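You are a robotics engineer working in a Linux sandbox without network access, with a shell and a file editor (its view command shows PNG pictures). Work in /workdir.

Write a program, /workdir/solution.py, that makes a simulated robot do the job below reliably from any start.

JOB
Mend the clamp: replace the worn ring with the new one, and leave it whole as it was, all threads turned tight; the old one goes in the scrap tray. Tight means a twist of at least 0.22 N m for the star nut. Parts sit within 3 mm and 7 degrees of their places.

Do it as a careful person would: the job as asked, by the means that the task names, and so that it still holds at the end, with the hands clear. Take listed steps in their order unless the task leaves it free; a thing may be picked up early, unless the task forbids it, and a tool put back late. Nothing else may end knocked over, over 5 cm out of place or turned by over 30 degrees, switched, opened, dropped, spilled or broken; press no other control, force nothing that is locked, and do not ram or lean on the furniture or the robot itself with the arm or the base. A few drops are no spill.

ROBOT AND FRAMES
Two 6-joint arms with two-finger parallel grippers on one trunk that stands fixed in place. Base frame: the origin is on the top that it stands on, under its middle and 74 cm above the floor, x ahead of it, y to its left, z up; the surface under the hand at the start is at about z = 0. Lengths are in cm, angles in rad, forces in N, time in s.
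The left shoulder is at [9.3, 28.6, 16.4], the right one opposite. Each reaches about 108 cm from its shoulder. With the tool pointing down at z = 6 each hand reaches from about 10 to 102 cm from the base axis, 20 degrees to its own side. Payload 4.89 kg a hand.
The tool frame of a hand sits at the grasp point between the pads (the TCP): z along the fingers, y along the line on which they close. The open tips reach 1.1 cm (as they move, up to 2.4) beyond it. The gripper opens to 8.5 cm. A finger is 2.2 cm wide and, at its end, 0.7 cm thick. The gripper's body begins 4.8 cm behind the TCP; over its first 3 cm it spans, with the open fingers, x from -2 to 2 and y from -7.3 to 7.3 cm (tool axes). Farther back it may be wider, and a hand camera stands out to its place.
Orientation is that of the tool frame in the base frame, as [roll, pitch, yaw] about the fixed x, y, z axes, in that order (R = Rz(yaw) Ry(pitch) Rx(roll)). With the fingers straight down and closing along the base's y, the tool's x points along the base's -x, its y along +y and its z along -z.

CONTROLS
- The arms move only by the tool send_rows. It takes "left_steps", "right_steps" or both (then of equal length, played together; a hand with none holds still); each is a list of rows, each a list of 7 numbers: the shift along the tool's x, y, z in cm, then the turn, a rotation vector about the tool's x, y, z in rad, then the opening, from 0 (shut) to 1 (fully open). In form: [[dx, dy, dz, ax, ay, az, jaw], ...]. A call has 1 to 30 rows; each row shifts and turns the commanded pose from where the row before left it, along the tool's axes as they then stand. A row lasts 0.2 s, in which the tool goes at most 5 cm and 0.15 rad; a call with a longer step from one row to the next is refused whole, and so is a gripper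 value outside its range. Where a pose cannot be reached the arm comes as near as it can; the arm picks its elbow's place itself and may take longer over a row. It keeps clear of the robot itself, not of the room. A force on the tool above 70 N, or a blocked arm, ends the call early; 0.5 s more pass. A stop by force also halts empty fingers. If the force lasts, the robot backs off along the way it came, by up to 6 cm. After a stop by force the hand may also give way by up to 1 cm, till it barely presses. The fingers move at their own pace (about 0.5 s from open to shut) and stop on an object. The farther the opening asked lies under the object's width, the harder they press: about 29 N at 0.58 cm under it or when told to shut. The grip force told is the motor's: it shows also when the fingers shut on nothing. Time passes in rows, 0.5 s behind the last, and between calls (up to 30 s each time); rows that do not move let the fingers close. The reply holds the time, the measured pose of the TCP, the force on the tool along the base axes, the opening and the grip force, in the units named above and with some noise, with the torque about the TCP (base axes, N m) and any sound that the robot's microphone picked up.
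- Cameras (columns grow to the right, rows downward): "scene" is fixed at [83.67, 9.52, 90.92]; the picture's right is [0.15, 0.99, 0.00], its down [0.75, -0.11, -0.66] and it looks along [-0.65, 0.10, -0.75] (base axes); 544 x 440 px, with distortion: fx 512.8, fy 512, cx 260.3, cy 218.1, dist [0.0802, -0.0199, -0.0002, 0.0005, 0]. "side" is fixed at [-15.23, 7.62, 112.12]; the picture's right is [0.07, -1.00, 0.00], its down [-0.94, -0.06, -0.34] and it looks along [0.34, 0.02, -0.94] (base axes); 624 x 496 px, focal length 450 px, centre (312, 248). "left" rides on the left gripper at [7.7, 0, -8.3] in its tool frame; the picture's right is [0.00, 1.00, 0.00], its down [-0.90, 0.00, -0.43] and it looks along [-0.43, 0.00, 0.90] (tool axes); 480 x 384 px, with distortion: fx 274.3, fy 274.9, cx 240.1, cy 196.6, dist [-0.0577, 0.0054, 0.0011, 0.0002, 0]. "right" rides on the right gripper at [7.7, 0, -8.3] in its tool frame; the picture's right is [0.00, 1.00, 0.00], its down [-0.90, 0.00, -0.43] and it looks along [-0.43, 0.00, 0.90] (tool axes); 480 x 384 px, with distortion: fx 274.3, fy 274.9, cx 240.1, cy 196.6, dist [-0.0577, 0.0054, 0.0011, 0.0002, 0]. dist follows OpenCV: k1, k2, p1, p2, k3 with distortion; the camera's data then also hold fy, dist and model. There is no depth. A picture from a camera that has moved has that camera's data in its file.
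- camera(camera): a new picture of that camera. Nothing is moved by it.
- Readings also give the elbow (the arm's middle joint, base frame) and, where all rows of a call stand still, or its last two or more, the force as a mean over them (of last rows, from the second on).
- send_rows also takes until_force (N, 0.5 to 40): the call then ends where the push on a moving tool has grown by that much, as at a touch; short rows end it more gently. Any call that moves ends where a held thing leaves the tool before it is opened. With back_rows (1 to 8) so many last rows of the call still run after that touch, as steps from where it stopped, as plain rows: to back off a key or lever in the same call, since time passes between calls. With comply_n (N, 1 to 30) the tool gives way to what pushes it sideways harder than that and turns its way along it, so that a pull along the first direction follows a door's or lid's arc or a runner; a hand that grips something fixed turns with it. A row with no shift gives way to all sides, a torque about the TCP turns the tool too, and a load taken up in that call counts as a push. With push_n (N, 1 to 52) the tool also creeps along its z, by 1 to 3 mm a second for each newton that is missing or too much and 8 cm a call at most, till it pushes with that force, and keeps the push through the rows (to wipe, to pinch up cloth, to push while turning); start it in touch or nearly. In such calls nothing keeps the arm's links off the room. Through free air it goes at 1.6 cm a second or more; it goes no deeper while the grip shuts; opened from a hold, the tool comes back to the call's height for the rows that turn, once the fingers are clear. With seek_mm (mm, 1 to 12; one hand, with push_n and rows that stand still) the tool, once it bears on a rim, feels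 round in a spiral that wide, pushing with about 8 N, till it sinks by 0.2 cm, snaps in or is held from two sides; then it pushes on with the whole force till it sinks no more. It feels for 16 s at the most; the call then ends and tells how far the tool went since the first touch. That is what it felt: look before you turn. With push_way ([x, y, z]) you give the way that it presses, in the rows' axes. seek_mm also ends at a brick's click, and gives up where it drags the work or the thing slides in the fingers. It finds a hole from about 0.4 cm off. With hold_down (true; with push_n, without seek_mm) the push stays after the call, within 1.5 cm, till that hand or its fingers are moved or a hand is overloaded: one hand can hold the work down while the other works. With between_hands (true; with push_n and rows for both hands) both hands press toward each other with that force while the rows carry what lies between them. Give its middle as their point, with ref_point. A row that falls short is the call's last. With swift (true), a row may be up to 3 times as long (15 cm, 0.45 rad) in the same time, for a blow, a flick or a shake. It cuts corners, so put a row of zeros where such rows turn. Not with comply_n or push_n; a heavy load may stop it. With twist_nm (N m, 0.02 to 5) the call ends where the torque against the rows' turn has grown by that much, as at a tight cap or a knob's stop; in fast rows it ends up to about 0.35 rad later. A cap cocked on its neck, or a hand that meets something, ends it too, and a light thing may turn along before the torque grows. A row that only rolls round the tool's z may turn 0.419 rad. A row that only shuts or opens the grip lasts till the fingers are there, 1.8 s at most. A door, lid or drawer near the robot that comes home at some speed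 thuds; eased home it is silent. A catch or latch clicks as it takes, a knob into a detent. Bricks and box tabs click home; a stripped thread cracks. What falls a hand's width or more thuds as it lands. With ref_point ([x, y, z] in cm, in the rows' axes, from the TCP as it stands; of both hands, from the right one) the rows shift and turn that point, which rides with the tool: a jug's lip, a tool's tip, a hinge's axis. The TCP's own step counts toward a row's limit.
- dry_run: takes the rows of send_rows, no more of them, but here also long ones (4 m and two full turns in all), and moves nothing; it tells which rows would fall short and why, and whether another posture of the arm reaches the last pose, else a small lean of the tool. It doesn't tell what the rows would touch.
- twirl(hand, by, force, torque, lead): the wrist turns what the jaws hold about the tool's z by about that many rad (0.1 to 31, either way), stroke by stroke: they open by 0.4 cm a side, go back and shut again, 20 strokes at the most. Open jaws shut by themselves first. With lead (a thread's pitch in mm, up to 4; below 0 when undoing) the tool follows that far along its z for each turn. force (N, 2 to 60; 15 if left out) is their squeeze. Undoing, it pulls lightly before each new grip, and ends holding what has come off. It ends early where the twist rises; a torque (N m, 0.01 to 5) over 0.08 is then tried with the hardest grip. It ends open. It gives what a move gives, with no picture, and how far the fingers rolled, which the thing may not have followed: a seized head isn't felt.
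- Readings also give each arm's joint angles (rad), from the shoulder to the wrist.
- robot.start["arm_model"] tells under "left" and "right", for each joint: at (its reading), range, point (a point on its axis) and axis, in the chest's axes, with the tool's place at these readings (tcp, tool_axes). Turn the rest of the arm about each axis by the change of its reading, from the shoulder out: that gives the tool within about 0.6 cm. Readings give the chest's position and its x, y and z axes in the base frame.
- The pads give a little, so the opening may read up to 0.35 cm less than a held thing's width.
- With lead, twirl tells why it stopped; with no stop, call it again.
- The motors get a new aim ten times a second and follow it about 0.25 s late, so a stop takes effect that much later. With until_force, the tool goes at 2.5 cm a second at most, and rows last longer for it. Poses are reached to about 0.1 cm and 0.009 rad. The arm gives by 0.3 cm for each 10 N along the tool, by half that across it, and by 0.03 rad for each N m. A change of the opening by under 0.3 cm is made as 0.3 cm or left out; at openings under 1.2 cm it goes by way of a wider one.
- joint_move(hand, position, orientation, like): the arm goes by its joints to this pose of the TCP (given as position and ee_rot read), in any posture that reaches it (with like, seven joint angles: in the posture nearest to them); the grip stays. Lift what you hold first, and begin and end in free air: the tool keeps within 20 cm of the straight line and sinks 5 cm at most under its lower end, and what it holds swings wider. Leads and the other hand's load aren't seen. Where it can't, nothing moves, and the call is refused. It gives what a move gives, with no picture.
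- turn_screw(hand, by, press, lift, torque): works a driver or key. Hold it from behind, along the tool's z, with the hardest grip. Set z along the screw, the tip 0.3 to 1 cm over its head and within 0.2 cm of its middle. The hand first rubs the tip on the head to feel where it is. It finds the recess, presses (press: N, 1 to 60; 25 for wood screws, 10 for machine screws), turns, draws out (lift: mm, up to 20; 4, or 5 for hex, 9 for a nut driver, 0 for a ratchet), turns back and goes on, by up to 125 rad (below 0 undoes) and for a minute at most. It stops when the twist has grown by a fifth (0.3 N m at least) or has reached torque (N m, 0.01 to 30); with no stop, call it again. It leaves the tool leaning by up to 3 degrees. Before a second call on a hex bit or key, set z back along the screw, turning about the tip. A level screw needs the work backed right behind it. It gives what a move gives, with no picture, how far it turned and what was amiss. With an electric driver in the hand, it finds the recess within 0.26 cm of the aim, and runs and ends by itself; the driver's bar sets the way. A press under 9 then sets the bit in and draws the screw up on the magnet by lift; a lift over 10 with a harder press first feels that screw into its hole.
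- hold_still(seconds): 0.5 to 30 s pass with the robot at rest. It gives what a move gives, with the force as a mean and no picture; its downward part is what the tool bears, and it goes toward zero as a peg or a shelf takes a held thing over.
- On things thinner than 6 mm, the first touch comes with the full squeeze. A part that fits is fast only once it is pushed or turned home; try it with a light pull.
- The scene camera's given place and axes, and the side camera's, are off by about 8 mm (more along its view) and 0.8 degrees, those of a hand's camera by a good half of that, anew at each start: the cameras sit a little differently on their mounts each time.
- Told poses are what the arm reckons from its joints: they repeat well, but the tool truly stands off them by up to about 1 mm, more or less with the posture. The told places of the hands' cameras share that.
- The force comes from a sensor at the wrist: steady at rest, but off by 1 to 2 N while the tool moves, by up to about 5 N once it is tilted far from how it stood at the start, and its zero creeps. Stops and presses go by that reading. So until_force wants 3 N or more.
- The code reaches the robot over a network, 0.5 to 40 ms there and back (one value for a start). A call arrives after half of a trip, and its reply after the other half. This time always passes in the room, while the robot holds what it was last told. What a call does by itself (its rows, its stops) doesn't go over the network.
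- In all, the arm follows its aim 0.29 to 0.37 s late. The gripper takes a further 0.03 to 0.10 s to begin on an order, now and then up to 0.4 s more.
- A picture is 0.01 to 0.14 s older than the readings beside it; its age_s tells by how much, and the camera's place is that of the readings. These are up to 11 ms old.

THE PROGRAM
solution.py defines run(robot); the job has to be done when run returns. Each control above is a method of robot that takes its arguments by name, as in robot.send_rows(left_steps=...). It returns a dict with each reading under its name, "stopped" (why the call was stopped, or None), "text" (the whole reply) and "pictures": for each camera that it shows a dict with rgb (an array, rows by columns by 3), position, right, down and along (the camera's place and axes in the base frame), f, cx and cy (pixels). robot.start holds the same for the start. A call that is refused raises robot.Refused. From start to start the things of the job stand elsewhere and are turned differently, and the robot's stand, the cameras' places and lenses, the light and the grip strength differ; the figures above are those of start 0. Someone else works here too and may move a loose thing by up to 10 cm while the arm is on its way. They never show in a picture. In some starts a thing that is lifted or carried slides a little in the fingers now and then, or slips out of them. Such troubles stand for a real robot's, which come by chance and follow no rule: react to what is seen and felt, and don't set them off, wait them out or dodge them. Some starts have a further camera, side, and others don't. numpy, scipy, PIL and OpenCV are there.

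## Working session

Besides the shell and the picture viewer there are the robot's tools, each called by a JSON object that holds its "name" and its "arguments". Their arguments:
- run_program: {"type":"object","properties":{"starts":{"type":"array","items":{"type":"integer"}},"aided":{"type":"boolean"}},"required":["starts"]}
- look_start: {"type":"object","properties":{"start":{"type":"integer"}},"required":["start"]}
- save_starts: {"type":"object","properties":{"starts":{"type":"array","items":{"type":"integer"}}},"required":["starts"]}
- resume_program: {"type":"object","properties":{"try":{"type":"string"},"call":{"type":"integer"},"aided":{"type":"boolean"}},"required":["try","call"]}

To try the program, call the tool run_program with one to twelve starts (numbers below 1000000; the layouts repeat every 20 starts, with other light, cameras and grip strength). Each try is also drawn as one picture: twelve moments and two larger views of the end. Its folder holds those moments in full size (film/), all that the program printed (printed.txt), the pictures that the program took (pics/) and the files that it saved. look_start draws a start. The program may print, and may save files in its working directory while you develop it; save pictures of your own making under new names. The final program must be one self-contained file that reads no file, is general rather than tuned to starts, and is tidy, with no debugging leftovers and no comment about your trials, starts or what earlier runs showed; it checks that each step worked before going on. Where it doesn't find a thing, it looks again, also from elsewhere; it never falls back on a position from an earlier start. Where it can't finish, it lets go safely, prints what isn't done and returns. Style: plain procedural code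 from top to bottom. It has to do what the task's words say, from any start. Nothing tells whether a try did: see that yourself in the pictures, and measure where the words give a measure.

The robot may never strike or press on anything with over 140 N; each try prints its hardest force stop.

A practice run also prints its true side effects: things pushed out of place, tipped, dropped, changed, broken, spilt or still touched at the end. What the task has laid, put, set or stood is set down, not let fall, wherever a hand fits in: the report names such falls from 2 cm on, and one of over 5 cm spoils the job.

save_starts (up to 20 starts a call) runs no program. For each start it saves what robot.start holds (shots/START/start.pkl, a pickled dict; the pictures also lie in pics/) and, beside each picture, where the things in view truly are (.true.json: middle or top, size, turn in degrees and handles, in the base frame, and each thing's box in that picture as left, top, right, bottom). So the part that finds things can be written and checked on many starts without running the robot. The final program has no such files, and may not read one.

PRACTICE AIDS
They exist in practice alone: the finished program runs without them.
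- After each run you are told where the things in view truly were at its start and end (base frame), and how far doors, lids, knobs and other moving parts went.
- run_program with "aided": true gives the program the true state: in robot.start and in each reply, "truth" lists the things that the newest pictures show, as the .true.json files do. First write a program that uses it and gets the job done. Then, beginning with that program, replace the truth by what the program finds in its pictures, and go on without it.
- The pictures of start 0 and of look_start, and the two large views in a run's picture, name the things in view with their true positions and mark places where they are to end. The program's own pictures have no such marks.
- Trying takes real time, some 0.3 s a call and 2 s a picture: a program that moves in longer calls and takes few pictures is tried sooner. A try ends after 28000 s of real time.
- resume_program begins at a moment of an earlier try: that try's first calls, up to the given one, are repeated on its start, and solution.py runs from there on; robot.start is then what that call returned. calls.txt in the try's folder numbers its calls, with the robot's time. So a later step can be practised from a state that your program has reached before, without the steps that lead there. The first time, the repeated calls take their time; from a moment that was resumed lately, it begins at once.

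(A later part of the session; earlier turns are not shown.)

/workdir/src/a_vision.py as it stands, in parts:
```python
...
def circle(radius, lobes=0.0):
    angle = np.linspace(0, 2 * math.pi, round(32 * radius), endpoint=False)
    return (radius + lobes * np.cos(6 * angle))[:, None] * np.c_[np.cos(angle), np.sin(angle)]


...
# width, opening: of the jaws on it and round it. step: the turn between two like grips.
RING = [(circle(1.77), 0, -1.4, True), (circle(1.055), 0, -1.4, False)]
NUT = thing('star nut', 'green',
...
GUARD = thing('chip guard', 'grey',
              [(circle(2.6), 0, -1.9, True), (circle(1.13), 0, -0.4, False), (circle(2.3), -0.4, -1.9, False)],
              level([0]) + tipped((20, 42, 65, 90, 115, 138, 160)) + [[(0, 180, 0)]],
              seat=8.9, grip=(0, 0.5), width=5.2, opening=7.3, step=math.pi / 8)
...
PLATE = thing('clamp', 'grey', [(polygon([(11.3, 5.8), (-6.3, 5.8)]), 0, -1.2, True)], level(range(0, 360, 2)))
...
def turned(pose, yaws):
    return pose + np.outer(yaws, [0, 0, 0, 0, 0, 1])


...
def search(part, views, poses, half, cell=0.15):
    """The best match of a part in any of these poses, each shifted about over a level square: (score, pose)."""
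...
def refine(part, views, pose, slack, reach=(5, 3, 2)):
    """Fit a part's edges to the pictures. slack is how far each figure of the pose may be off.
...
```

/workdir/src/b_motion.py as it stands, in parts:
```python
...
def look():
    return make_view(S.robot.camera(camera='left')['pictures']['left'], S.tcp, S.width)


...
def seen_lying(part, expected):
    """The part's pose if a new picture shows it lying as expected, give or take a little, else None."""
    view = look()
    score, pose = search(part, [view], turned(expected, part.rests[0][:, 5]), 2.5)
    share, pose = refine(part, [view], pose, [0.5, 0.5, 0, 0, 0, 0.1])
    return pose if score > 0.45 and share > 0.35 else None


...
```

```bash
cd /workdir && cat src/b_motion.py | head -480
```

```text
# ---------------------------------------------------------------- moving the left hand
# An aim is [x, y, z, yaw, tilt]: the TCP, the tool's turn about the upright and its lean.

class Trouble(Exception):
    """A step did not work."""


def pointing(yaw, tilt):
    return turn(yaw) @ np.diag([-1.0, 1.0, -1.0]) @ Rotation.from_euler('y', tilt).as_matrix()


def nearest(angle, to, step=2 * math.pi):
    return angle + step * round((to - angle) / step)


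def mid_yaw(place):
    """The tool's yaw that has the wrist in the middle of its range at this place."""
    x, y = place[:2] - S.pivot[:2]
    return math.atan2(y, x) + math.asin(min(S.offset / math.hypot(x, y), 1))


def note(reply):
    """Keep the readings of a reply; gives why the call stopped, if it did."""
    S.reply, S.tcp, S.width = reply, np.array(reply['left_position'], float), reply['left_width']
    S.heard += str(reply.get('heard', ''))
    return reply['stopped'] or ''


def resume(share=1.0):
    """Reckon the commanded pose from the measured one: wholly after a stop, else in part, against drift."""
    measured = Rotation.from_euler('xyz', S.reply['left_ee_rot']).as_matrix()
    S.axes = Rotation.from_matrix(S.axes + share * (measured - S.axes)).as_matrix()
    yaw = nearest(math.atan2(-S.axes[0, 1], S.axes[1, 1]), -S.reply['left_joint angles'][0])
    S.aim = np.r_[S.aim[:3] + share * (S.tcp - S.aim[:3]), yaw, round(math.asin(S.axes[2, 0]), 1)]


def rows_through(aims, step, swing):
    rows, start, axes = [], S.aim, S.axes
    for aim in aims:
        way = aim - start
        count = math.ceil(max(np.linalg.norm(way[:3]) / step, np.abs(way[3:]).sum() / swing, 0.5))
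        for point in np.linspace(start, aim, count + 1)[1:]:
            turned = pointing(*point[3:])
            row = np.r_[axes.T @ way[:3] / count, Rotation.from_matrix(axes.T @ turned).as_rotvec(), S.jaw / 8.5]
            rows.append(row.tolist())
            axes = turned
        start = aim
    return rows


def send(aim, step, **stops):
    """Command an aim, whether the hand can get there or not; gives why it stopped, if it did."""
    rows = rows_through([aim], step, 0.12)
    S.aim, S.axes = aim, pointing(*aim[3:])
    for first in range(0, len(rows), 30):
        stopped = note(S.robot.send_rows(left_steps=rows[first:first + 30], **stops))
        if stopped:
            note(S.robot.hold_still(seconds=0.5))
            resume()
            break
    if S.held and S.width < S.held.width - 0.7:
        part, S.held = S.held, None
        raise Trouble(f'the {part.name} slipped out of the fingers')
    return stopped


def go(aim, step=3.0, slack=0.3, **stops):
    """Move to an aim. With until_force it may end at a touch, and then gives True."""
    for _ in range(3):
        stopped = send(aim, step, **stops)
        if 'as much as was asked' in stopped:
            return True
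        if stopped and 'left the tool' not in stopped:
            raise Trouble('the hand met something')
        if not stopped and np.linalg.norm(S.tcp - aim[:3]) < 0.3:
            resume(0.5)
            return False
        resume()
    if np.linalg.norm(S.tcp - aim[:3]) > slack:
        raise Trouble('the hand cannot get to where it has to')
    return False


def at_height(aim, z):
    return np.r_[aim[:2], z, aim[3:]]


def over_clamp(z=TRAVEL):
    return np.r_[PLATE.pose[:2], z, nearest(PLATE.pose[5], mid_yaw(PLATE.pose)), 0]


def hand_points(aim, opening):
    """Points on the outside of the fingers, the gripper and its camera."""
    corners = [(1.1, opening / 2 + 0.8, 2.3), (1.4, opening / 2 + 2.5, -1.5), (2, 7.3, -4.5),
               (4, 4, -9), (5, 5, -15), (5, 5, -22)]
    points = [(i * x, j * y, z) for x, y, z in corners for i in (-1, 1) for j in (-1, 1)]
    points += [(x, y, -6) for x in (6, 10) for y in (-3, 3)]
    return aim[:3] + np.array(points) @ pointing(*aim[3:]).T


def arm_gaps(aim):
    """With the hand at an aim: how far the wrist's joints are from bench and leaflet, and the arm from the wall."""
    along = pointing(*aim[3:])[:, 2]
    last = aim[:3] - HAND * along
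    out, left, up = turn(mid_yaw(last)).T
    middle = last - WRIST * np.cross(along, left) / np.linalg.norm(np.cross(along, left))
    first = middle + S.offset * left
    reach = first - S.pivot
    span = np.linalg.norm(reach)
    raised = math.atan2(reach[2], reach @ out) + math.acos(
        np.clip((UPPER_ARM ** 2 + span ** 2 - FOREARM ** 2) / (2 * UPPER_ARM * span), -1, 1))
    elbow = S.pivot + UPPER_ARM * (math.cos(raised) * out + math.sin(raised) * up)
    joints = np.array([last, middle, first + 2 * left, elbow + 5 * left, elbow - (S.offset + 5) * left])
    gaps = np.minimum(joints[:, 2], np.where(joints[:, 0] > PLATE.pose[0], room(joints), 99))
    return gaps.min() - JOINT, PLATE.pose[1] + WALL - joints[:, 1].max() - JOINT


def along_the_way(stages):
    return np.vstack([np.linspace(*pair, 8) for pair in zip(stages, stages[1:])])


def route(aim):
    """The stages to over an aim. A long way leads over the clamp, and high up if it nears something tall."""
    stages = [at_height(each, max(each[2], TRAVEL)) for each in (S.aim, aim)]
    if S.room is not None:
        if np.linalg.norm((aim - S.aim)[:2]) > 12 and all(np.linalg.norm((each - over_clamp())[:2]) > 5 for each in stages):
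            stages.insert(1, over_clamp(max(TRAVEL + 2, min(aim[2], S.aim[2]))))
        gaps = [min(room(hand_points(each, S.jaw)).min(), arm_gaps(each)[0]) for each in along_the_way(stages)]
        if min(gaps) >= min(gaps[0], gaps[-1], 2) - 1:
            return stages
    return stages[:1] + [at_height(each, max(each[2], OVERVIEW)) for each in stages] + stages[-1:]


def travel(aim):
    for stage in route(aim):
        if np.abs(stage - S.aim).max() > 0.1:
            go(stage, slack=2)


def within_reach(aim):
    if min(arm_gaps(aim)) < 0:
        return False
    stages = route(aim) + [at_height(aim, aim[2] - 0.5)]
    return (min(arm_gaps(each)[1] for each in along_the_way(stages)) > -1
            and 'every row is in reach' in S.robot.dry_run(left_steps=rows_through(stages, 15, 1.0))['text'])


def rise(step=3.0):
    go(at_height(S.aim, max(S.aim[2], TRAVEL)), step, slack=2)


def set_jaws(opening):
    if opening != S.jaw:
        S.jaw = opening
        send(S.aim, 1)


def upright_tilt(pose, aim):
    """The hand's tilt at which a part, taken in this pose with this aim, is upright."""
    x, _, z = pointing(*aim[3:]).T @ axis(pose)
    return round(math.atan2(x, -z), 1)


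def shut_on(part):
    set_jaws(0)
    part.pose = None
    if abs(S.width - part.width) > 0.35:
        raise Trouble(f'the fingers did not close on the {part.name}')
    S.held = part


def release(opening):
    S.held, S.upright = None, 0.0
    set_jaws(opening)
    resume()


def feel_down(z):
    """Lower the hand slowly till it touches; tells whether it did."""
    return go(at_height(S.aim, z), step=0.3, until_force=4)


def push(seek):
    """Push down with 8 N: straight on, or feeling round for the way."""
    rows = [[0, 0, 0, 0, 0, 0, S.jaw / 8.5]]
    note(S.robot.send_rows(left_steps=rows, push_n=8, seek_mm=4) if seek else
         S.robot.send_rows(left_steps=rows * 12, push_n=8))
    note(S.robot.hold_still(seconds=0.5))
    resume()


def clear_right_hand():
    """The right hand is not needed; drawn up and in, its arm is out of the left one's way."""
    axes = Rotation.from_euler('xyz', S.reply['right_ee_rot']).as_matrix()
    way = axes.T @ (np.array([12, -18, 63]) - S.reply['right_position'])
    count = math.ceil(np.linalg.norm(way) / 3 + 1)
    note(S.robot.send_rows(right_steps=[[*(way / count).tolist(), 0, 0, 0, 1]] * count))


# ---------------------------------------------------------------- looking for things

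def look():
    return make_view(S.robot.camera(camera='left')['pictures']['left'], S.tcp, S.width)


def look_round(second_round):
    """Pictures of the whole bench from above; the second round takes them from other places."""
    places = [(34, 27, -1.57), (28, -8, -1.57), (18, -1, 1.0)]
    if second_round:
        places = [(18, -14, -2.6), (34, -22, 0), (34, -2, 0), (34, 30, 0), (32, 12, -2.9)]
    views = []
    for x, y, yaw in places:
        travel(np.array([x, y, OVERVIEW, yaw, 0]))
        views.append(look())
    return views


def look_round_clamp(z):
    aims = [np.r_[PLATE.pose[:2], z + higher, mid_yaw(PLATE.pose) + yaw, 0]
            for higher, yaw in ((7, -0.8), (0, -2.2), (0, -1.1), (0, 0), (0, 1.1), (0, 2.2))]
    travel(aims[0])
    views = []
    for aim in aims:
        go(aim)
        views.append(look())
    return views


def survey():
    """Find the clamp, the tray, the new ring and the free bench, and learn how the camera sits."""
    travel(np.array([34, 27, OVERVIEW, -1.57, 0]))
    clear_right_hand()
    views = []
    for second_round in (False, True):
        views += look_round(second_round)
        PLATE.pose = find_clamp(views)
        if PLATE.pose is None:
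            continue
        close = look_round_clamp(21 if second_round else 19)
        found = calibrate(close, PLATE.pose)
        if found is None:
            continue
        S.eye, PLATE.pose = found
        views += close
        tray_score, TRAY.pose = search_bench(TRAY, views, TRAY.rests[0])[0]
        ring_score, NEW.pose = search_bench(NEW, views, NEW.rests[0])[0]
        if min(tray_score, ring_score) > 0.55:
            S.room = map_bench(views)
            for part in (NUT, ARM, GUARD, WORN):
                part.pose = np.r_[PLATE.pose[:2], part.seat, 0, 0, PLATE.pose[5]]
            return
    raise Trouble('the clamp, the tray and the new ring were not all found')


def seen_on_clamp(part):
    """The part's pose if a picture from above shows it on the clamp's rod, else None."""
    travel(over_clamp())
    view = look()
    yaws = np.radians(range(-48, 49, 4)) if part is ARM else part.rests[0][:, 5]
    score, pose = max((search(part, [view], turned(np.r_[PLATE.pose[:2], z, PLATE.pose[3:]], yaws), 0.3, 0.1)
                       for z in np.arange(part.seat, STUD_TOP + part.height + 0.6, 0.5)), key=lambda found: found[0])
    if score < (0.56 if part is GUARD else 0.33):
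        return None
    return refine(part, [view], np.r_[PLATE.pose[:2], pose[2:]], [0.03, 0.03, 0.5, 0.02, 0.02, 0.05])[1]


def seen_lying(part, expected):
    """The part's pose if a new picture shows it lying as expected, give or take a little, else None."""
    view = look()
    score, pose = search(part, [view], turned(expected, part.rests[0][:, 5]), 2.5)
    share, pose = refine(part, [view], pose, [0.5, 0.5, 0, 0, 0, 0.1])
    return pose if score > 0.45 and share > 0.35 else None


def examine(part, place):
    """Look at a place from three sides, from as near as the hand gets: the part's pose there, or None."""
    for spot in np.linspace(place[:2], PLATE.pose[:2], 11):
        aims = [np.r_[spot, TRAVEL + 1, mid_yaw(spot) + yaw, 0] for yaw in (-1.5, 0, 1.5)]
        if all(room(hand_points(aim, S.jaw)).min() > 1 and within_reach(aim) for aim in aims):
            break
    if not S.held:
        set_jaws(8.5)
    views = []
    for aim in aims:
        travel(aim)
        go(aim)
        views.append(look())
    return how_it_lies(part, views, place)


def hunt(part):
    """Search the whole bench for a part that is not where it was, and examine the best matches."""
    views = []
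    for second_round in (False, True):
        views += look_round(second_round)
        for score, rough in search_bench(part, views, np.vstack([poses[::2] for poses in part.rests]))[:3]:
            pose = examine(part, placed(rough, part.middle)) if score > 0.25 else None
            if pose is not None:
                return pose
    raise Trouble(f'the {part.name} is not to be seen')


def locate(part):
    if part.pose is None:
        part.pose = seen_on_clamp(part)
    if part.pose is None:
        part.pose = hunt(part)


def on_clamp(part):
    return part.pose[2] > part.seat - 1


def in_tray(part):
    if part.pose is None:
        return False
    return (np.abs((part.pose - TRAY.pose)[:3] @ turn(TRAY.pose[5]))[:2] < TRAY.outline.max(0) - 1).all()


def held_offset(part):
    """From the TCP to the held part's frame, as the camera sees it: a part may have slid in the fingers."""
    view = look()
    usual = S.tcp + turn(S.aim[3]) @ [-part.grip[0], 0, -part.grip[1]]
    fits = []
    for slid in np.arange(0, 2, 0.35):
        pose = np.r_[usual - [0, 0, slid], 0, 0, S.aim[3]]
        fits.append(refine(part, [view], pose, [0.1, 0.1, 0.3, 0.04, 0.04, 0.2 if part is NUT else 0.02]))
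    share, pose = max(fits, key=lambda found: found[0])
    return (pose[:3] if share > 0.4 else usual) - S.tcp


def slid_down(part, offset):
    return -offset[2] - part.grip[1]


# ---------------------------------------------------------------- taking and putting

def grip_aim(part, pose, yaw, tilt):
    """The aim that has the fingers' pads on a part and their tips off the bench."""
    ahead, over = part.grip
    pad = placed(pose, np.array([ahead, 0, over - 1.7]))
    pad[2] = max(pad[2], 0.6 * math.cos(tilt) + math.sin(abs(tilt)) + 0.1)
    return np.r_[pad - 1.7 * pointing(yaw, tilt)[:, 2], yaw, tilt]


def best_aim(part):
    """The aim at a lying thing that the arm reaches, that leaves room round the hand and lets it be set upright."""
    yaws = part.pose[5] + part.step * np.arange(-40, 41)
    if lean(part.pose) > 0.1 and part is not ARM:
        yaws = np.r_[yaws, math.atan2(*axis(part.pose)[1::-1]) + math.pi * np.arange(-2, 3)]
    options = []
    for yaw in yaws[np.abs(yaws - mid_yaw(part.pose)) < 2.9]:
        askew = abs(pointing(yaw, 0)[:, 1] @ axis(part.pose))
        for tilt in (0, 0.3, 0.6, LEANS[0]) if askew < 0.35 else ():
            aim = grip_aim(part, part.pose, yaw, tilt)
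            upright = upright_tilt(part.pose, aim)
            gap = min(clearance(hand_points(aim, part.opening), part), 2)
            cost = 5 * abs(tilt) + 10 * askew + 10 * max(abs(upright - np.clip(upright, *LEANS)) - 0.3, 0)
            options.append((cost - gap + 0.05 * abs(yaw - over_clamp()[3]) + 5 * (gap == 0), aim))
    for _, aim in sorted(options, key=lambda option: option[0]):
        if within_reach(aim):
            return aim
    raise Trouble(f'the {part.name} is out of reach')


def push_over(part):
    """Tip the clamp arm off its side, with the shut fingers high against its top face."""
    for yaw in (nearest(part.pose[5] + half, mid_yaw(part.pose)) for half in (0, math.pi)):
        start, end = (np.r_[placed(part.pose, np.array([2.5, 0, over]))[:2], 4.2, yaw, 0] for over in (2, -1.5))
        if within_reach(start):
            travel(start)
            set_jaws(0)
            if not go(start, step=1, until_force=5):
                go(end, step=0.3, until_force=8)
            rise()
            return


def approach(part, stages):
    """Lower the hand on a lying thing by stages, with a look at each: it may have been moved.

    A stage is a height over the final aim and how far off the thing may be seen from there."""
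    for _ in range(6):
        if part.pose is None:
            part.pose = hunt(part)
        if part is ARM and lean(part.pose) > 0.6:
            push_over(part)
        else:
            aim = best_aim(part)
            travel(aim)
            if not S.held:
                set_jaws(part.opening)
            for over, allowed in stages:
                touched = go(at_height(aim, min(aim[2] + over, TRAVEL)), step=1, slack=2 if over > 10 else 0.3, until_force=5)
                pose = None if touched else seen_lying(part, part.pose)
                if pose is None:
                    break
                swing = nearest(pose[5] - part.pose[5], 0, part.step)
                old, aim, part.pose = aim, grip_aim(part, pose, aim[3] + swing, aim[4]), pose
                if np.linalg.norm((aim - old)[:2]) > allowed or abs(swing) > allowed / 2:
                    break
            else:
                go(at_height(aim, S.aim[2]), step=1)
                return aim
            rise()
        part.pose = examine(part, placed(part.pose, part.middle))
    raise Trouble(f'the hand did not get to the {part.name}')


def set_down(aim, opening):
    """Lower the held part till it bears, and let go if that is at the height of the aim."""
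    landed = go(at_height(aim, aim[2] + 4), step=1, until_force=5) or feel_down(aim[2] - 0.9)
    if landed and S.tcp[2] > aim[2] + 0.9:
        landed = S.tcp[2] - (1 if aim[4] else slid_down(S.held, held_offset(S.held))) < aim[2] + 0.7
    if landed:
        release(opening)
    go(at_height(aim, max(aim[2] + 6, S.aim[2])))
    return landed


def free_spot(part, tilt):
    """The pose near the clamp, and the aim, to set the held part down with room all round."""
    rest = min((poses[0] for poses in part.rests), key=lambda pose: abs(lean(pose) - abs(S.upright - tilt)))
    spots = level_grid(PLATE.pose[:2], 30, 0, 1.5).reshape(-1, 1, 3)
    options = []
    for swing in (0, 0.8, -0.8, 1.57):
        yaw = over_clamp()[3] + swing
        pose = np.r_[0, 0, rest[2:5], yaw]
        aims = [grip_aim(part, pose, yaw, each) for each in sorted({0, tilt}, key=abs)]
        hands = np.vstack([hand_points(aim, part.opening) for aim in aims])
        foot = clearance(spots + placed(pose, part.rims[::8, 0]) * [1, 1, 0], part)
        gap = np.minimum.reduce([clearance(spots + hands, part) - 2, foot - 4,
                                 np.linalg.norm(spots[:, 0], axis=1) - 15,
                                 np.linalg.norm((spots[:, 0] - S.pivot)[:, :2], axis=1) - 29])
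        cost = np.linalg.norm(spots[:, 0, :2] - PLATE.pose[:2], axis=1) - 10 * np.minimum(gap, 0) - 2 * np.minimum(foot, 7)
        options += [(cost[i] + 3 * abs(swing), shifted(pose, spots[i, 0]), aims + np.r_[spots[i, 0], 0, 0])
                    for i in np.argsort(cost)[:150]]
    for _, pose, aims in sorted(options, key=lambda option: option[0]):
        if all(min(arm_gaps(aim)) > 1.5 for aim in aims) and all(within_reach(aim) for aim in aims):
            return pose, aims[-1]
    raise Trouble(f'there is no free place for the {part.name}')


def park(part):
    """Set the held part down on the bench, as nearly upright as the hand can lean."""
    for _ in range(3):
        pose, aim = free_spot(part, float(np.clip(S.upright, *LEANS)))
        travel(aim)
        if set_down(aim, part.opening):
            part.pose = None if aim[4] else seen_lying(part, pose)
            rise()
            if part.pose is None:
                part.pose = examine(part, placed(pose, part.middle))
            return
        S.taken.append((pose, (-3, -3, -99), (9 if part is ARM else 3, 3, 3)))
    raise Trouble(f'the {part.name} could not be set down')


def pick_up(part):
    """Take a part off the bench, upright. One that has fallen over, or needs a leaning hand, is first set down anew."""
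    for _ in range(6):
        aim = approach(part, ((16, 2), (5, 0.8), (0, 0.3)))
        S.upright = upright_tilt(part.pose, aim)
        shut_on(part)
        rise(step=2)
        if not aim[4] and not S.upright:
            return
        park(part)
    raise Trouble(f'the {part.name} cannot be taken upright')


def twirl(by, **more):
    stopped = note(S.robot.twirl(hand='left', by=by, force=20, lead=math.copysign(1.25, by), **more))
    resume()
    S.jaw = 0 if 'still held' in stopped else S.width
    return stopped
```

```bash
cd /workdir && sed -n 480,700p src/b_motion.py; echo ------; cat src/z_debug.py; echo ------; cat src/x_drop.py; echo -----; cat lg.sh ev.py; ls runs
```

```text
def centre_on_stud():
    go(np.r_[PLATE.pose[:2], S.aim[2:4], 0], step=0.5)


def unscrew():
    for _ in range(8):
        if 'still held' in twirl(-21):
            S.held, NUT.pose = NUT, None
            return
        centre_on_stud()
    raise Trouble('the star nut does not come off')


def lift_off(part):
    """Take a part off the clamp's rod."""
    above = over_clamp()
    yaw = nearest(part.pose[5], above[3]) if part is ARM else above[3]
    top = part.pose[2] if part.pose[2] > part.seat + 0.4 else part.seat
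    aim = grip_aim(part, np.r_[above[:2], top, 0, 0, yaw], yaw, 0)
    travel(aim)
    release(part.opening)
    if go(aim, step=1, until_force=5):
        raise Trouble(f'the fingers met something over the {part.name}')
    if part is NUT:
        unscrew()
    else:
        shut_on(part)
    go(at_height(S.aim, S.aim[2] + 1.2), step=0.1)
    rise(step=0.7)


def fetch(part):
    locate(part)
    if on_clamp(part):
        lift_off(part)
    else:
        pick_up(part)


def slide_on(part):
    """Lower the held part over the rod till it sits, feeling for the way where it catches."""
    above = over_clamp()
    travel(grip_aim(part, np.r_[above[:2], part.seat, 0, 0, above[3]], above[3], 0))
    offset = held_offset(part)
    if slid_down(part, offset) > 0.65:
        raise Trouble(f'the {part.name} hangs too low in the fingers')
    go(np.r_[above[:2] - offset[:2], STUD_TOP + part.height - offset[2] + 0.9, above[3:]], step=1)
    home = (STUD_TOP + part.height if part is NUT else part.seat) - offset[2]
    if not feel_down(home - 0.7):
        raise Trouble(f'the {part.name} found nothing to sit on')
    if part is NUT:
        push(seek=True)
    for seek in (False, True) * 3:
        if S.tcp[2] > home + (0.8 if seek else 0.3):
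            push(seek)
    if S.tcp[2] > home + 0.8:
        raise Trouble(f'the {part.name} does not go down the rod')


def snap_guard():
    """Press on both sides of the guard's top with the fingertips till it clicks."""
    for depth in (0.9, 1.1, 1.3):
        if 'snap' in S.heard:
            break
        set_jaws(2.8)
        go(over_clamp(GUARD.seat + 4))
        if not feel_down(GUARD.seat + 1.5):
            raise Trouble('the chip guard is not under the fingers')
        send(at_height(S.aim, S.aim[2] - depth), 0.15)
        send(over_clamp(GUARD.seat + 4), 0.5)
    if 'snap' not in S.heard:
        raise Trouble('the chip guard does not click')


def tighten():
    """Turn the nut down till the twist is reached twice running."""
    S.held, reached = None, 0
    for _ in range(10):
        reached = reached + 1 if 'torque asked for' in twirl(15, torque=0.3) else 0
        if reached == 2:
            return
        centre_on_stud()
    raise Trouble('the star nut does not get tight')


# ---------------------------------------------------------------- the job

def take_off(part):
    locate(part)
    if on_clamp(part):
        lift_off(part)
        park(part)


def scrap(part):
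    locate(part)
    if in_tray(part):
        return
    fetch(part)
    aim = approach(TRAY, ((15, 2), (6, 0.6)))
    if not set_down(aim, TRAY.opening):
        raise Trouble(f'the {part.name} did not get to the floor of the tray')
    part.pose = seen_lying(part, np.r_[aim[:2], part.height + 0.4, 0, 0, 0])
    rise()
    if not in_tray(part):
        raise Trouble(f'the {part.name} is not seen in the tray')


def fit(part):
    fetch(part)
    S.heard = ''
    slide_on(part)
    if part is NUT:
        tighten()
    release(part.opening)
    if part is GUARD:
        go(over_clamp(GUARD.seat + 4), step=1)
        snap_guard()
        set_jaws(part.opening)
    rise(step=1)
    part.pose = seen_on_clamp(part)
    if part.pose is None or part.pose[2] > part.seat + 0.35:
        raise Trouble(f'the {part.name} is not seen in its seat')


def free_the_hand():
    """After a mishap: put down what is still held, open the fingers and lift them clear."""
    note(S.robot.hold_still(seconds=1))
    resume()
    if S.held:
        rise(step=0.7)
        park(S.held)
    else:
        set_jaws(min(max(S.width + 1.5, 4), 8.5))
        rise(step=1)


def persist(step, *parts):
    """Do a step; after a mishap free the hand, look where the part is now and try again."""
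    for tries_left in range(5, -1, -1):
        try:
            if tries_left < 5:
                free_the_hand()
                for part in parts:
                    part.pose = None
            return step(*parts)
        except (Trouble, S.robot.Refused) as trouble:
            if not tries_left:
                raise
            print(f'Trying again: {trouble}')


def withdraw():
    """Leave with an empty hand. A part that finds no free place is let go where it first bears."""
    try:
        free_the_hand()
    except (Trouble, S.robot.Refused):
        if S.held and feel_down(2):
            release(S.held.opening)
    send(at_height(S.aim, OVERVIEW), 2)


def run(robot):
    S.robot, S.jaw, S.aim, S.axes = robot, 8.5, np.zeros(5), np.eye(3)
    note(robot.start)
    resume()
    lens, lens_axes = camera_pose(robot.start['pictures']['left'])
    S.mount_place, S.mount_axes = S.axes.T @ (lens - S.tcp), S.axes.T @ lens_axes
    joints = np.array(robot.start['arm_model']['left']['point']) + robot.start['chest position']
    S.pivot, S.offset = joints[0], np.linalg.norm(joints[1] - joints[0])

    steps = [('find the things', survey),
             ('unscrew the star nut', take_off, NUT),
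             ('take off the clamp arm', take_off, ARM),
             ('take off the chip guard', take_off, GUARD),
             ('put the worn ring in the scrap tray', scrap, WORN),
             ('fit the new ring', fit, NEW),
             ('press the chip guard on', fit, GUARD),
             ('fit the clamp arm', fit, ARM),
             ('screw the star nut tight', fit, NUT)]
    try:
        while steps:
            persist(*steps[0][1:])
            steps.pop(0)
        print('The clamp is mended.')
    except (Trouble, robot.Refused) as trouble:
        print(f'Stopped: {trouble}. Not done: {", ".join(step[0] for step in steps)}.')
    try:
        withdraw()
    except (Trouble, robot.Refused) as trouble:
        print(f'The hand could not be drawn clear: {trouble}.')
------


# ---- development wrapper
import pickle, traceback, time, sys
np.set_printoptions(precision=2, suppress=True, linewidth=200)
_FH = open('log.txt', 'w')
def _log(*a): print(*a, file=_FH, flush=True)
class _Proxy:
    def __init__(s, r): s.r = r; s.start = r.start; s.Refused = r.Refused; s.seen = {}; s.pics = []; s.prev = None
    def __getattr__(s, name):
        def call(**kw):
            r = getattr(s.r, name)(**kw)
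            f = sys._getframe(1); st = []
            while f and f.f_code.co_name != 'persist' and len(st) < 7: st.append(f.f_code.co_name); f = f.f_back
            st = '>'.join(x for x in st[::-1] if x not in ('send', 'go'))
            for t in r.get('truth', []): s.seen[t['name']] = t
            if name == 'camera':
                s.pics.append(dict(name=st.replace('>', '_'), pic=r['pictures']['left'], truth=r.get('truth', []), read={k: v for k, v in S.reply.items() if k not in ('pictures', 'arm_model', 'truth')}))
                _log('  PIC', len(s.pics) - 1, st)
            elif name == 'dry_run':
                if 'every row is in reach' not in r['text']: _log('  dry', r['text'][:150].replace('\n', ' '))
            else:
                ex = r['text'].split('chest axes')[1].split('\n', 1); h = ''
                t = S.held and next((t for t in r.get('truth', []) if t['name'] == S.held.name), None)
                if t:
                    R = Rotation.from_euler('xyz', r['left_ee_rot']).as_matrix(); h = f"IN {R.T @ (np.array(t['centre']) - r['left_position'])} tilt {t['tilt']}"
                _log(st, r['clock'], r['left_position'], 'F', r['left_force'], 'w', r['left_width'], h, '|', ex[1].replace('\n', ' / ')[:130] if len(ex) > 1 else '')
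            return r
        return call
def _truth(part):
    t = S.robot.seen.get(part.name)
    if not t: return None
    y = math.radians(t['yaw']); c = np.array(t['centre'], float)
    if part is ARM: return np.r_[c + [-3.56 * math.cos(y), -3.56 * math.sin(y), 0.3], t['yaw'], t['tilt']]
    return np.r_[c + [0, 0, part.height / 2], t['yaw'], t['tilt']]
def _trace(name):
    f = globals()[name]
    def g(*a, **k):
        t0 = time.process_time(); r = f(*a, **k); p = a[0] if a and hasattr(a[0], 'outline') else None
        _log('  =', name, p.name if p else '', r, 'true', _truth(p) if p else '', 'cpu %.1f' % (time.process_time() - t0)); return r
    globals()[name] = g
for _n in ('find_clamp', 'calibrate', 'seen_on_clamp', 'seen_lying', 'hunt', 'held_offset', 'best_aim', 'free_spot'): _trace(_n)
_search, _refine = search, refine
def search(part, *a, **k):
    r = _search(part, *a, **k)
    if sys._getframe(1).f_code.co_name in ('seen_lying', 'hunt', 'survey'): _log('    search', part.name, '%.2f' % r[0], r[1])
    return r
def refine(part, *a, **k):
    r = _refine(part, *a, **k); _log('    refine %.2f' % r[0], r[1][:3], np.degrees(r[1][3:])); return r
_run = run
def run(robot):
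    p = _Proxy(robot)
    try: _run(p)
    except Exception: print(traceback.format_exc()[-600:])
    finally:
        pickle.dump(p.pics, open('log.pkl', 'wb'))
        if S.room is not None: cv2.imwrite('room.png', (np.minimum(S.room, 10) * 20 + 50 * (S.room > 0)).astype(np.uint8)[::-1])
------

# ---- drop experiment
def _run(robot):
    S.robot, S.jaw, S.aim, S.axes = robot, 8.5, np.zeros(5), np.eye(3)
    note(robot.start); resume()
    lens, lens_axes = camera_pose(robot.start['pictures']['left'])
    S.mount_place, S.mount_axes = S.axes.T @ (lens - S.tcp), S.axes.T @ lens_axes
    joints = np.array(robot.start['arm_model']['left']['point'])[:, :2] + robot.start['chest position'][:2]
    S.pivot, S.offset = joints[0], np.linalg.norm(joints[1] - joints[0])
    persist(survey)
    pickle.dump(dict(eye=S.eye, tint=S.tint, room=S.room, mp=S.mount_place, ma=S.mount_axes, plate=PLATE.pose, tray=TRAY.pose), open('state.pkl', 'wb'))
    rng = np.random.default_rng(int(abs(S.eye[0]) * 1e6))
    for part in (NUT, ARM, GUARD): persist(take_off, part)
    for part in (GUARD, NUT, ARM, NEW):
        try:
            for i in range(6):
                fetch(part)
                pose, aim = free_spot(part); travel(aim)
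                h, t = rng.uniform(7, 16), rng.uniform(-0.25, 0.25) * (1 + i * 0.6)
                go(np.r_[aim[:2], aim[2] + h, aim[3], t]); release(part.opening)
                note(S.robot.hold_still(seconds=3)); go(at_height(aim, 24)); look()
                tr = S.robot.seen[part.name]
                print(part.name, i, 'h %.0f t %.0f' % (h, math.degrees(t)), 'moved %.1f' % np.linalg.norm(np.array(tr['centre'][:2]) - pose[:2]), tr['centre'], tr['yaw'], tr['tilt'])
                part.pose = np.r_[_truth(part)[:2], part.height, 0, 0, math.radians(tr['yaw'])]
                if tr['tilt'] > 12:
                    _log('TRUTH', tr)
                    look_round(False)
                    c = np.array(tr['centre'])
                    for z, dy in ((18, 0), (18, 1.2), (18, -1.2), (11, 0), (8, 0)):
                        a = np.r_[c[:2], z, over_clamp()[3] + dy, 0]
                        travel(a); go(a); look()
                    rise()
                    break
        except Trouble as e:
            print(part.name, e); free_the_hand()
-----
#!/bin/sh
cut -c1-250 runs/$1/log.txt | sed 's/stopped in row//; s/(left hand): the force on the tool changed by as much.*/TOUCH/; s/>g>/>/; s/; the commanded.*//; s/fit>fetch>//' | grep -v "^  PIC"
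import sys,re,glob,numpy as np
for d in sys.argv[1:]:
    prev=None; out=[]
    for l in open(d+'/log.txt'):
        m=re.search(r'^(\S+) ([\d.]+) (\[[^\]]*\]).* w ([\d.]+) IN \[([^\]]*)\] tilt (\d+)',l)
        if 'left the tool' in l: out.append('   OUT '+l[:170].strip())
        if m:
            v=np.r_[np.array(m[5].split(),float),float(m[6])]
            if prev is not None and 'left the' not in l and (np.abs(v-prev)>[.3,.3,.3,3]).any(): out.append(f'   slide {m[1][-36:]} t{m[2]} z{eval(m[3])[2]} w{m[4]} {np.round(v-prev,2)}')
            prev=v
        elif 'set_jaws' in l or 'twirl' in l: prev=None
        if 'push' in l and 'stopped' not in l and False: out.append(l)
    t=open(d+'/log.txt').read()
    print(d,'pushes',t.count('>push')//2,'sounds',re.findall(r'heard: (\w+)',t)); print('\n'.join(out)) if out else 0
002_start0
003_start0
004_start0
005_start0
006_start0
007_start0
008_start0
009_start0
010_start0
011_start0
012_start0
013_start0
014_start1
014_start4
014_start5
014_start6
015_start10
015_start11
015_start12
015_start13
015_start14
015_start15
015_start2
015_start3
015_start5
015_start7
015_start8
015_start9
016_start22
016_start23
016_start27
016_start28
016_start30
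016_start32
016_start33
016_start34
016_start35
016_start37
016_start38
016_start5
017_start40
017_start44
017_start52
018_start41
018_start42
018_start43
018_start45
018_start46
018_start47
018_start48
018_start49
018_start50
018_start51
018_start53
018_start54
019_start45
020_start45
021_start45
022_start42
022_start45
022_start53
022_start55
022_start56
022_start57
022_start58
022_start59
022_start60
022_start61
022_start62
022_start63
023_start0
023_start1
023_start2
023_start3
023_start4
023_start6
023_start7
023_start8
024_start0
```

```bash
cd /workdir && cat t9.py; echo ----; cat t12.py; echo ----; cat t7.py; echo; cat dump.py
```

```text
import pickle,time,sys,glob
from multiprocessing import Pool
exec(open('src/a_vision.py').read()); exec(open('src/b_motion.py').read())
cv2.setNumThreads(1)
np.set_printoptions(precision=2,suppress=True,linewidth=200)
P={'star nut':NUT,'clamp arm':ARM,'chip guard':GUARD,'new ring':NEW,'worn ring':WORN,'scrap tray':TRAY}
st=pickle.load(open('shots/0/start.pkl','rb'))
o,A=camera_pose(st['pictures']['left']); R=Rotation.from_euler('xyz',st['left_ee_rot']).as_matrix()
S.mount_place=R.T@(o-st['left_position']); S.mount_axes=R.T@A
def V(e): return make_view(e['pic'],np.array(e['read']['left_position']),e['read']['left_width'])
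def T(t):
    p=P[t['name']]; y=math.radians(t['yaw']); c=np.array(t['centre'],float)
    if p is ARM: return np.r_[c+[-3.56*math.cos(y),-3.56*math.sin(y),0.3],0,0,y]
    return np.r_[c+[0,0,p.height/2],0,0,y]
def one(d):
    out=[]; L=pickle.load(open(d+'/log.pkl','rb')); S.tint=None; S.eye=np.zeros(6); S.room=None; t0=time.time()
    vs=[V(e) for e in L[:9]]; tr={t['name']:t for e in L[:9] for t in e['truth']}
    PLATE.pose=find_clamp(vs[:3]); f=calibrate(vs[3:],PLATE.pose); S.eye,PLATE.pose=f
    out.append(('clamp',d,*(PLATE.pose[:2]-tr['star nut']['centre'][:2]),time.time()-t0)); t0=time.time()
    for p in (TRAY,NEW):
        r=search_bench(p,vs,p.rests[0]); p.pose=r[0][1]
        out.append(('survey '+p.name,d,r[0][0],max(s for s,x in r if np.linalg.norm((x-p.pose)[:2])>6),np.linalg.norm(p.pose[:2]-tr[p.name]['centre'][:2]),time.time()-t0)); t0=time.time()
    S.room=map_bench(vs); n=0
    for i,e in enumerate(L[9:60],9):
        tr.update({t['name']:t for t in e['truth']}); v=V(e); tcp=np.array(e['read']['left_position'])
        if 'seen_on_clamp' in e['name']:
            on={k:abs(T(t)[:2]-PLATE.pose[:2]).max()<1 and t['centre'][2]>6 for k,t in tr.items() if k in P}
            order=['new ring','chip guard','clamp arm','star nut']; top=max([j for j,k in enumerate(order) if on.get(k)],default=-1)
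            for j in (top,top+1):
                if 0<=j<4:
                    p=P[order[j]]; yaws = np.radians(range(-48, 49, 4)) if p is ARM else p.rests[0][:, 5]
                    score, pose = max((search(p, [v], turned(np.r_[PLATE.pose[:2], z, PLATE.pose[3:]], yaws), 0.3, 0.1) for z in np.arange(p.seat, STUD_TOP + p.height + 0.6, 0.5)), key=lambda found: found[0])
                    q,y=refine(p, [v], np.r_[PLATE.pose[:2], pose[2:]], [0.03, 0.03, 0.5, 0.02, 0.02, 0.05])
                    out.append((('on ' if j==top else 'off ')+p.name,d,score,q,y[2]-p.seat))
        if 'seen_lying' in e['name']:
            k=min((k for k in tr if k in P and (k=='scrap tray')==('scrap_approach' in e['name'])),key=lambda k:np.linalg.norm(np.array(tr[k]['centre'][:2])-tcp[:2])); p=P[k]; x=T(tr[k])
            if np.linalg.norm(np.array(tr[k]['centre'][:2])-tcp[:2])>4 or tr[k].get('tilt',0)>5: continue
            s,y=search(p,[v],turned(x+[0.5,-0.4,0,0,0,0],p.rests[0][:,5]),2.5); q,y=refine(p,[v],y,[.5,.5,0,0,0,.1])
            out.append((f"lying {k} {'far' if tcp[2]>14 else 'mid' if tcp[2]>6 else 'near'}",d,s,q,np.linalg.norm((y-x)[:2])))
            y=search(p,[v],turned(x+[7,0,0,0,0,0],p.rests[0][:,5]),2.5); q=refine(p,[v],y[1],[.5,.5,0,0,0,.1])[0]
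            out.append((f"absent {k}",d,y[0],q))
        if 'held_offset' in e['name'] and 'slide_on' in e['name']:
            k=min((k for k in tr if k in P),key=lambda k:np.linalg.norm(np.array(tr[k]['centre'])-tcp)); p=P[k]
            S.tcp=tcp; S.aim=np.r_[tcp,-math.pi/2,0]; globals()['look']=lambda: v
            out.append(('held '+k,d,*(held_offset(p)+tcp-T(tr[k])[:3])))
    return out
if __name__=='__main__':
    ds=sorted(sum((glob.glob(g) for g in sys.argv[1:]),[])); R={}
    for o in Pool(2).map(one,ds):
        for r in o: R.setdefault(r[0],[]).append(r[2:])
    for k,v in sorted(R.items()):
        v=np.array(v); print(f'{k:24}',len(v),'min',v.min(0),'mean',v.mean(0),'max',v.max(0))
----
from t9 import *
data=pickle.load(open('ring.pkl','rb')); tiles=[]
def draw(part,pose,view,sc=4,half=45):
    p=project(view,placed(pose,rims_in_view(part,pose,view)[:,0])); c=np.clip(p.mean(0).astype(int),half,[479-half,383-half])
    im=cv2.resize(view.picture['rgb'][c[1]-half:c[1]+half,c[0]-half:c[0]+half,::-1],None,fx=sc,fy=sc,interpolation=cv2.INTER_CUBIC)
    for q in ((p-c+half+0.5)*sc-0.5).astype(int): cv2.circle(im,tuple(q.tolist()),1,(0,0,255),-1)
    return im
for top,bot,ro,ri in ((0,-1.4,1.77,1.055),(0,-1.3,1.77,1.055),(-0.05,-1.35,1.79,1.05),(0,-1.32,1.78,1.04),(-0.03,-1.33,1.8,1.05)):
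    p=thing('r','blue',[(circle(ro),top,bot,True),(circle(ri),top,bot,False)],level([0]),grip=(0,1.35)); E=[];Q=[]
    for S.eye,v,x,tcp,k in data:
        if k=='held':
            S.tcp=tcp; S.aim=np.r_[tcp,-math.pi/2,0]; import t9; t9.look=lambda: v
            o=held_offset(p); E.append(o+tcp-x[:3])
            if top==0 and bot==-1.4 and (abs(E[-1][2])>0.5 or len(E)<4): tiles.append(draw(p,np.r_[o+tcp,0,0,0],v))
        else: Q.append(refine(p,[v],x,[.5,.5,0,0,0,.1])[0])
    E=np.array(E); print(top,bot,ro,ri,E.min(0),np.median(E,0),E.max(0),min(Q),np.mean(Q))
cv2.imwrite('v/m.png',np.hstack(tiles))
----
import pickle,time,sys,glob
exec(open('src/a_vision.py').read())
np.set_printoptions(precision=2,suppress=True,linewidth=200)
P={'star nut':NUT,'clamp arm':ARM,'chip guard':GUARD,'new ring':NEW,'worn ring':WORN}
def begin(d):
    st=pickle.load(open(d+'/state.pkl','rb')); S.eye,S.tint,S.room,S.mount_place,S.mount_axes,PLATE.pose,TRAY.pose=[st[k] for k in 'eye tint room mp ma plate tray'.split()]
    return pickle.load(open(d+'/log.pkl','rb'))
def V(e): return make_view(e['pic'],np.array(e['read']['left_position']),e['read']['left_width'])
def draw(part,pose,view,sc=4,half=50):
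    p=project(view,placed(pose,rims_in_view(part,pose,view)[:,0])); c=np.clip(p.mean(0).astype(int),half,[479-half,383-half])
    im=cv2.resize(view.picture['rgb'][c[1]-half:c[1]+half,c[0]-half:c[0]+half,::-1],None,fx=sc,fy=sc,interpolation=cv2.INTER_CUBIC)
    for q in ((p-c+half+0.5)*sc-0.5).astype(int): cv2.circle(im,tuple(q.tolist()),1,(0,0,255),-1)
    return im
if __name__=='__main__':
    tiles=[]
    for d,i,t in pickle.load(open('odd.pkl','rb')):
        L=begin(d); p=P[t['name']]
        if 'look_round' in L[i+4]['name'] or not L[i+4]['name'].endswith('_run_look'): print('skip',d); continue
        views=[V(e) for e in L[i+4:i+7]]; DBG=[]; t0=time.time()
        c=np.r_[np.array(t['centre'][:2])+[0.7,-0.4],0,0,0,0]; R=[]
        for poses in p.rests:
            s,x=search(p,views,poses+c,2); q,y=refine(p,views,x,[.5,.5,.3,.15,.15,.15])
            n=np.mean([len(rims_in_view(p,y,v)) for v in views])
            R.append((round((q-0.35)*n),round(s,2),round(q,2),round(math.degrees(math.acos(placed(np.r_[0,0,0,y[3:]],np.array([0,0,1.]))[2]))),y))
        R.sort(key=lambda r:-r[0]); y=R[0][-1]
        print(d[-6:],t['name'],t['tilt'],*[tuple(map(float,r[:4])) for r in R[:1]+[r for r in R if abs(r[3]-R[0][3])>25][:1]],'t%.1f'%(time.time()-t0),placed(y,p.middle)-t['centre'])
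        tiles.append(draw(p,y,V(L[i+8]),2,65))
    while len(tiles)%6: tiles.append(tiles[0]*0)
    cv2.imwrite('v/m.png',np.vstack([np.hstack(tiles[i:i+6]) for i in range(0,len(tiles),6)]))

import sys,pickle,cv2,os
for d in sys.argv[1:]:
    L=pickle.load(open(d+'/log.pkl','rb')); os.makedirs(d+'/im',exist_ok=True)
    for i,e in enumerate(L):
        cv2.imwrite(f"{d}/im/{i:02d}_{e['name'].replace(' ','')}.png",e['pic']['rgb'][:,:,::-1])
    print(d,len(L))
```

```bash
cd /workdir && python3 t12.py && python3 - <<'E'
import re
p='src/a_vision.py'; s=open(p).read()
s=s.replace("RING = [(circle(1.77), 0, -1.4, True), (circle(1.055), 0, -1.4, False)]","RING = [(circle(1.79), -0.05, -1.35, True), (circle(1.05), -0.05, -1.35, False)]")
open(p,'w').write(s)
p='src/b_motion.py'; s=open(p).read()
s=s.replace("""    if score < (0.56 if part is GUARD else 0.33):
        return None
    return refine(part, [view], np.r_[PLATE.pose[:2], pose[2:]], [0.03, 0.03, 0.5, 0.02, 0.02, 0.05])[1]
""","""    share, pose = refine(part, [view], np.r_[PLATE.pose[:2], pose[2:]], [0.03, 0.03, 0.5, 0.02, 0.02, 0.05])
    return pose if score + share > (1.07 if part is GUARD else 0.7) else None
""")
s=s.replace('''def seen_lying(part, expected):
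    """The part's pose if a new picture shows it lying as expected, give or take a little, else None."""
    view = look()
    score, pose = search(part, [view], turned(expected, part.rests[0][:, 5]), 2.5)
''','''def seen_lying(part, expected, half=2.5):
    """The part's pose if a new picture shows it lying as expected, give or take a shift and a turn, else None."""
    view = look()
    score, pose = search(part, [view], turned(expected, part.rests[0][:, 5]), half)
''')
s=s.replace("pose = None if touched else seen_lying(part, part.pose)","pose = None if touched else seen_lying(part, part.pose, max(6 * allowed, 2.5))")
open(p,'w').write(s)
E
timeout 560 python3 t9.py 'runs/018_start4*' 'runs/022_start5*'
```

```text
0 -1.4 1.77 1.055 [-0.06 -0.16 -0.2 ] [ 0.01 -0.07 -0.09] [ 0.14  0.01 -0.03] 0.3816793893129771 0.6260708607048503
0 -1.3 1.77 1.055 [-0.08 -0.09 -0.12] [ 0.01 -0.03 -0.04] [0.11 0.06 0.  ] 0.5877862595419847 0.7693020181907285
-0.05 -1.35 1.79 1.05 [-0.08 -0.13 -0.1 ] [ 0.   -0.06 -0.05] [ 0.11  0.04 -0.01] 0.6412213740458015 0.7955653972383583
0 -1.32 1.78 1.04 [-0.07 -0.11 -0.15] [ 0.01 -0.04 -0.08] [0.11 0.03 0.01] 0.6201550387596899 0.7518542653866638
-0.03 -1.33 1.8 1.05 [-0.09 -0.16 -0.17] [ 0.01 -0.08 -0.1 ] [ 0.11 -0.   -0.05] 0.5833333333333334 0.7766741106757177
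absent chip guard        54 min [0.04 0.04] mean [0.13 0.13] max [0.35 0.43]
absent clamp arm         48 min [0.13 0.01] mean [0.34 0.24] max [0.53 0.52]
absent new ring          53 min [0. 0.] mean [0.   0.11] max [0.   0.37]
absent scrap tray        24 min [0.15 0.12] mean [0.17 0.2 ] max [0.25 0.35]
absent star nut          46 min [0. 0.] mean [0.   0.24] max [0.   0.51]
absent worn ring         33 min [0. 0.] mean [0.   0.05] max [0.02 0.21]
clamp                    14 min [-0.02 -0.1   1.7 ] mean [ 0.02 -0.06  2.92] max [0.09 0.01 5.85]
held chip guard          11 min [-0.04 -0.12 -0.06] mean [ 0.01 -0.06  0.01] max [0.09 0.06 0.08]
held clamp arm           11 min [-0.09 -0.09 -0.02] mean [ 0.01 -0.    0.06] max [0.1  0.07 0.15]
held new ring            12 min [-0.06 -0.14 -0.06] mean [ 0.02 -0.05 -0.02] max [0.1  0.02 0.03]
held star nut            11 min [-0.09 -0.14 -0.08] mean [-0.01 -0.07 -0.04] max [ 0.04  0.04 -0.02]
lying chip guard far     14 min [0.61 0.6  0.01] mean [0.68 0.62 0.04] max [0.71 0.67 0.06]
lying chip guard mid     27 min [0.63 0.49 0.  ] mean [0.7  0.64 0.04] max [0.75 0.73 0.08]
lying chip guard near    13 min [0.71 0.65 0.01] mean [0.76 0.69 0.04] max [0.8  0.74 0.08]
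lying clamp arm far      12 min [0.6  0.78 0.02] mean [0.67 0.85 0.05] max [0.73 0.89 0.07]
lying clamp arm mid      25 min [0.58 0.65 0.02] mean [0.66 0.72 0.09] max [0.73 0.77 0.77]
lying clamp arm near     11 min [0.55 0.66 0.04] mean [0.61 0.68 0.07] max [0.69 0.71 0.11]
lying new ring far       16 min [0.9  0.59 0.04] mean [0.91 0.79 0.08] max [0.94 0.87 0.14]
lying new ring mid       21 min [0.87 0.57 0.03] mean [0.91 0.73 0.08] max [0.96 0.86 0.15]
lying new ring near      16 min [0.83 0.66 0.02] mean [0.87 0.78 0.07] max [0.92 0.91 0.12]
lying scrap tray far     12 min [0.77 0.51 0.02] mean [0.82 0.71 0.06] max [0.86 0.88 0.13]
lying scrap tray mid     12 min [0.64 0.5  0.06] mean [0.66 0.66 0.13] max [0.68 0.81 0.27]
lying star nut far       11 min [0.78 0.74 0.01] mean [0.82 0.81 0.06] max [0.85 0.86 0.11]
lying star nut mid       24 min [0.76 0.78 0.02] mean [0.79 0.86 0.06] max [0.82 0.94 0.11]
lying star nut near      11 min [0.68 0.77 0.02] mean [0.74 0.82 0.07] max [0.8  0.9  0.14]
lying worn ring far      5 min [0.82 0.84 0.04] mean [0.83 0.86 0.06] max [0.83 0.87 0.07]
lying worn ring mid      23 min [0.82 0.72 0.01] mean [0.85 0.8  0.07] max [0.88 0.9  0.11]
lying worn ring near     5 min [0.76 0.76 0.06] mean [0.77 0.79 0.09] max [0.79 0.82 0.11]
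off chip guard           15 min [ 0.43  0.31 -0.29] mean [0.47 0.36 0.04] max [0.51 0.42 0.25]
off clamp arm            11 min [ 0.15  0.16 -0.25] mean [ 0.16  0.2  -0.04] max [0.18 0.25 0.39]
off star nut             11 min [ 0.    0.12 -0.09] mean [0.   0.18 0.04] max [0.   0.22 0.29]
on chip guard            11 min [ 0.59  0.64 -0.1 ] mean [ 0.61  0.66 -0.05] max [0.63 0.69 0.01]
on clamp arm             11 min [ 0.55  0.69 -0.03] mean [0.6  0.73 0.02] max [0.64 0.75 0.13]
on new ring              15 min [ 0.52  0.4  -0.18] mean [0.57 0.54 0.06] max [0.62 0.65 0.87]
on star nut              11 min [ 0.64  0.7  -0.05] mean [ 0.73  0.8  -0.  ] max [0.84 0.87 0.07]
survey new ring          14 min [0.76 0.   0.05 0.47] mean [0.86 0.07 0.16 0.51] max [1.   0.15 0.34 0.81]
survey scrap tray        14 min [ 0.8   0.12  0.   13.83] mean [ 0.91  0.22  0.23 15.86] max [ 1.07  0.29  0.5  22.39]
```

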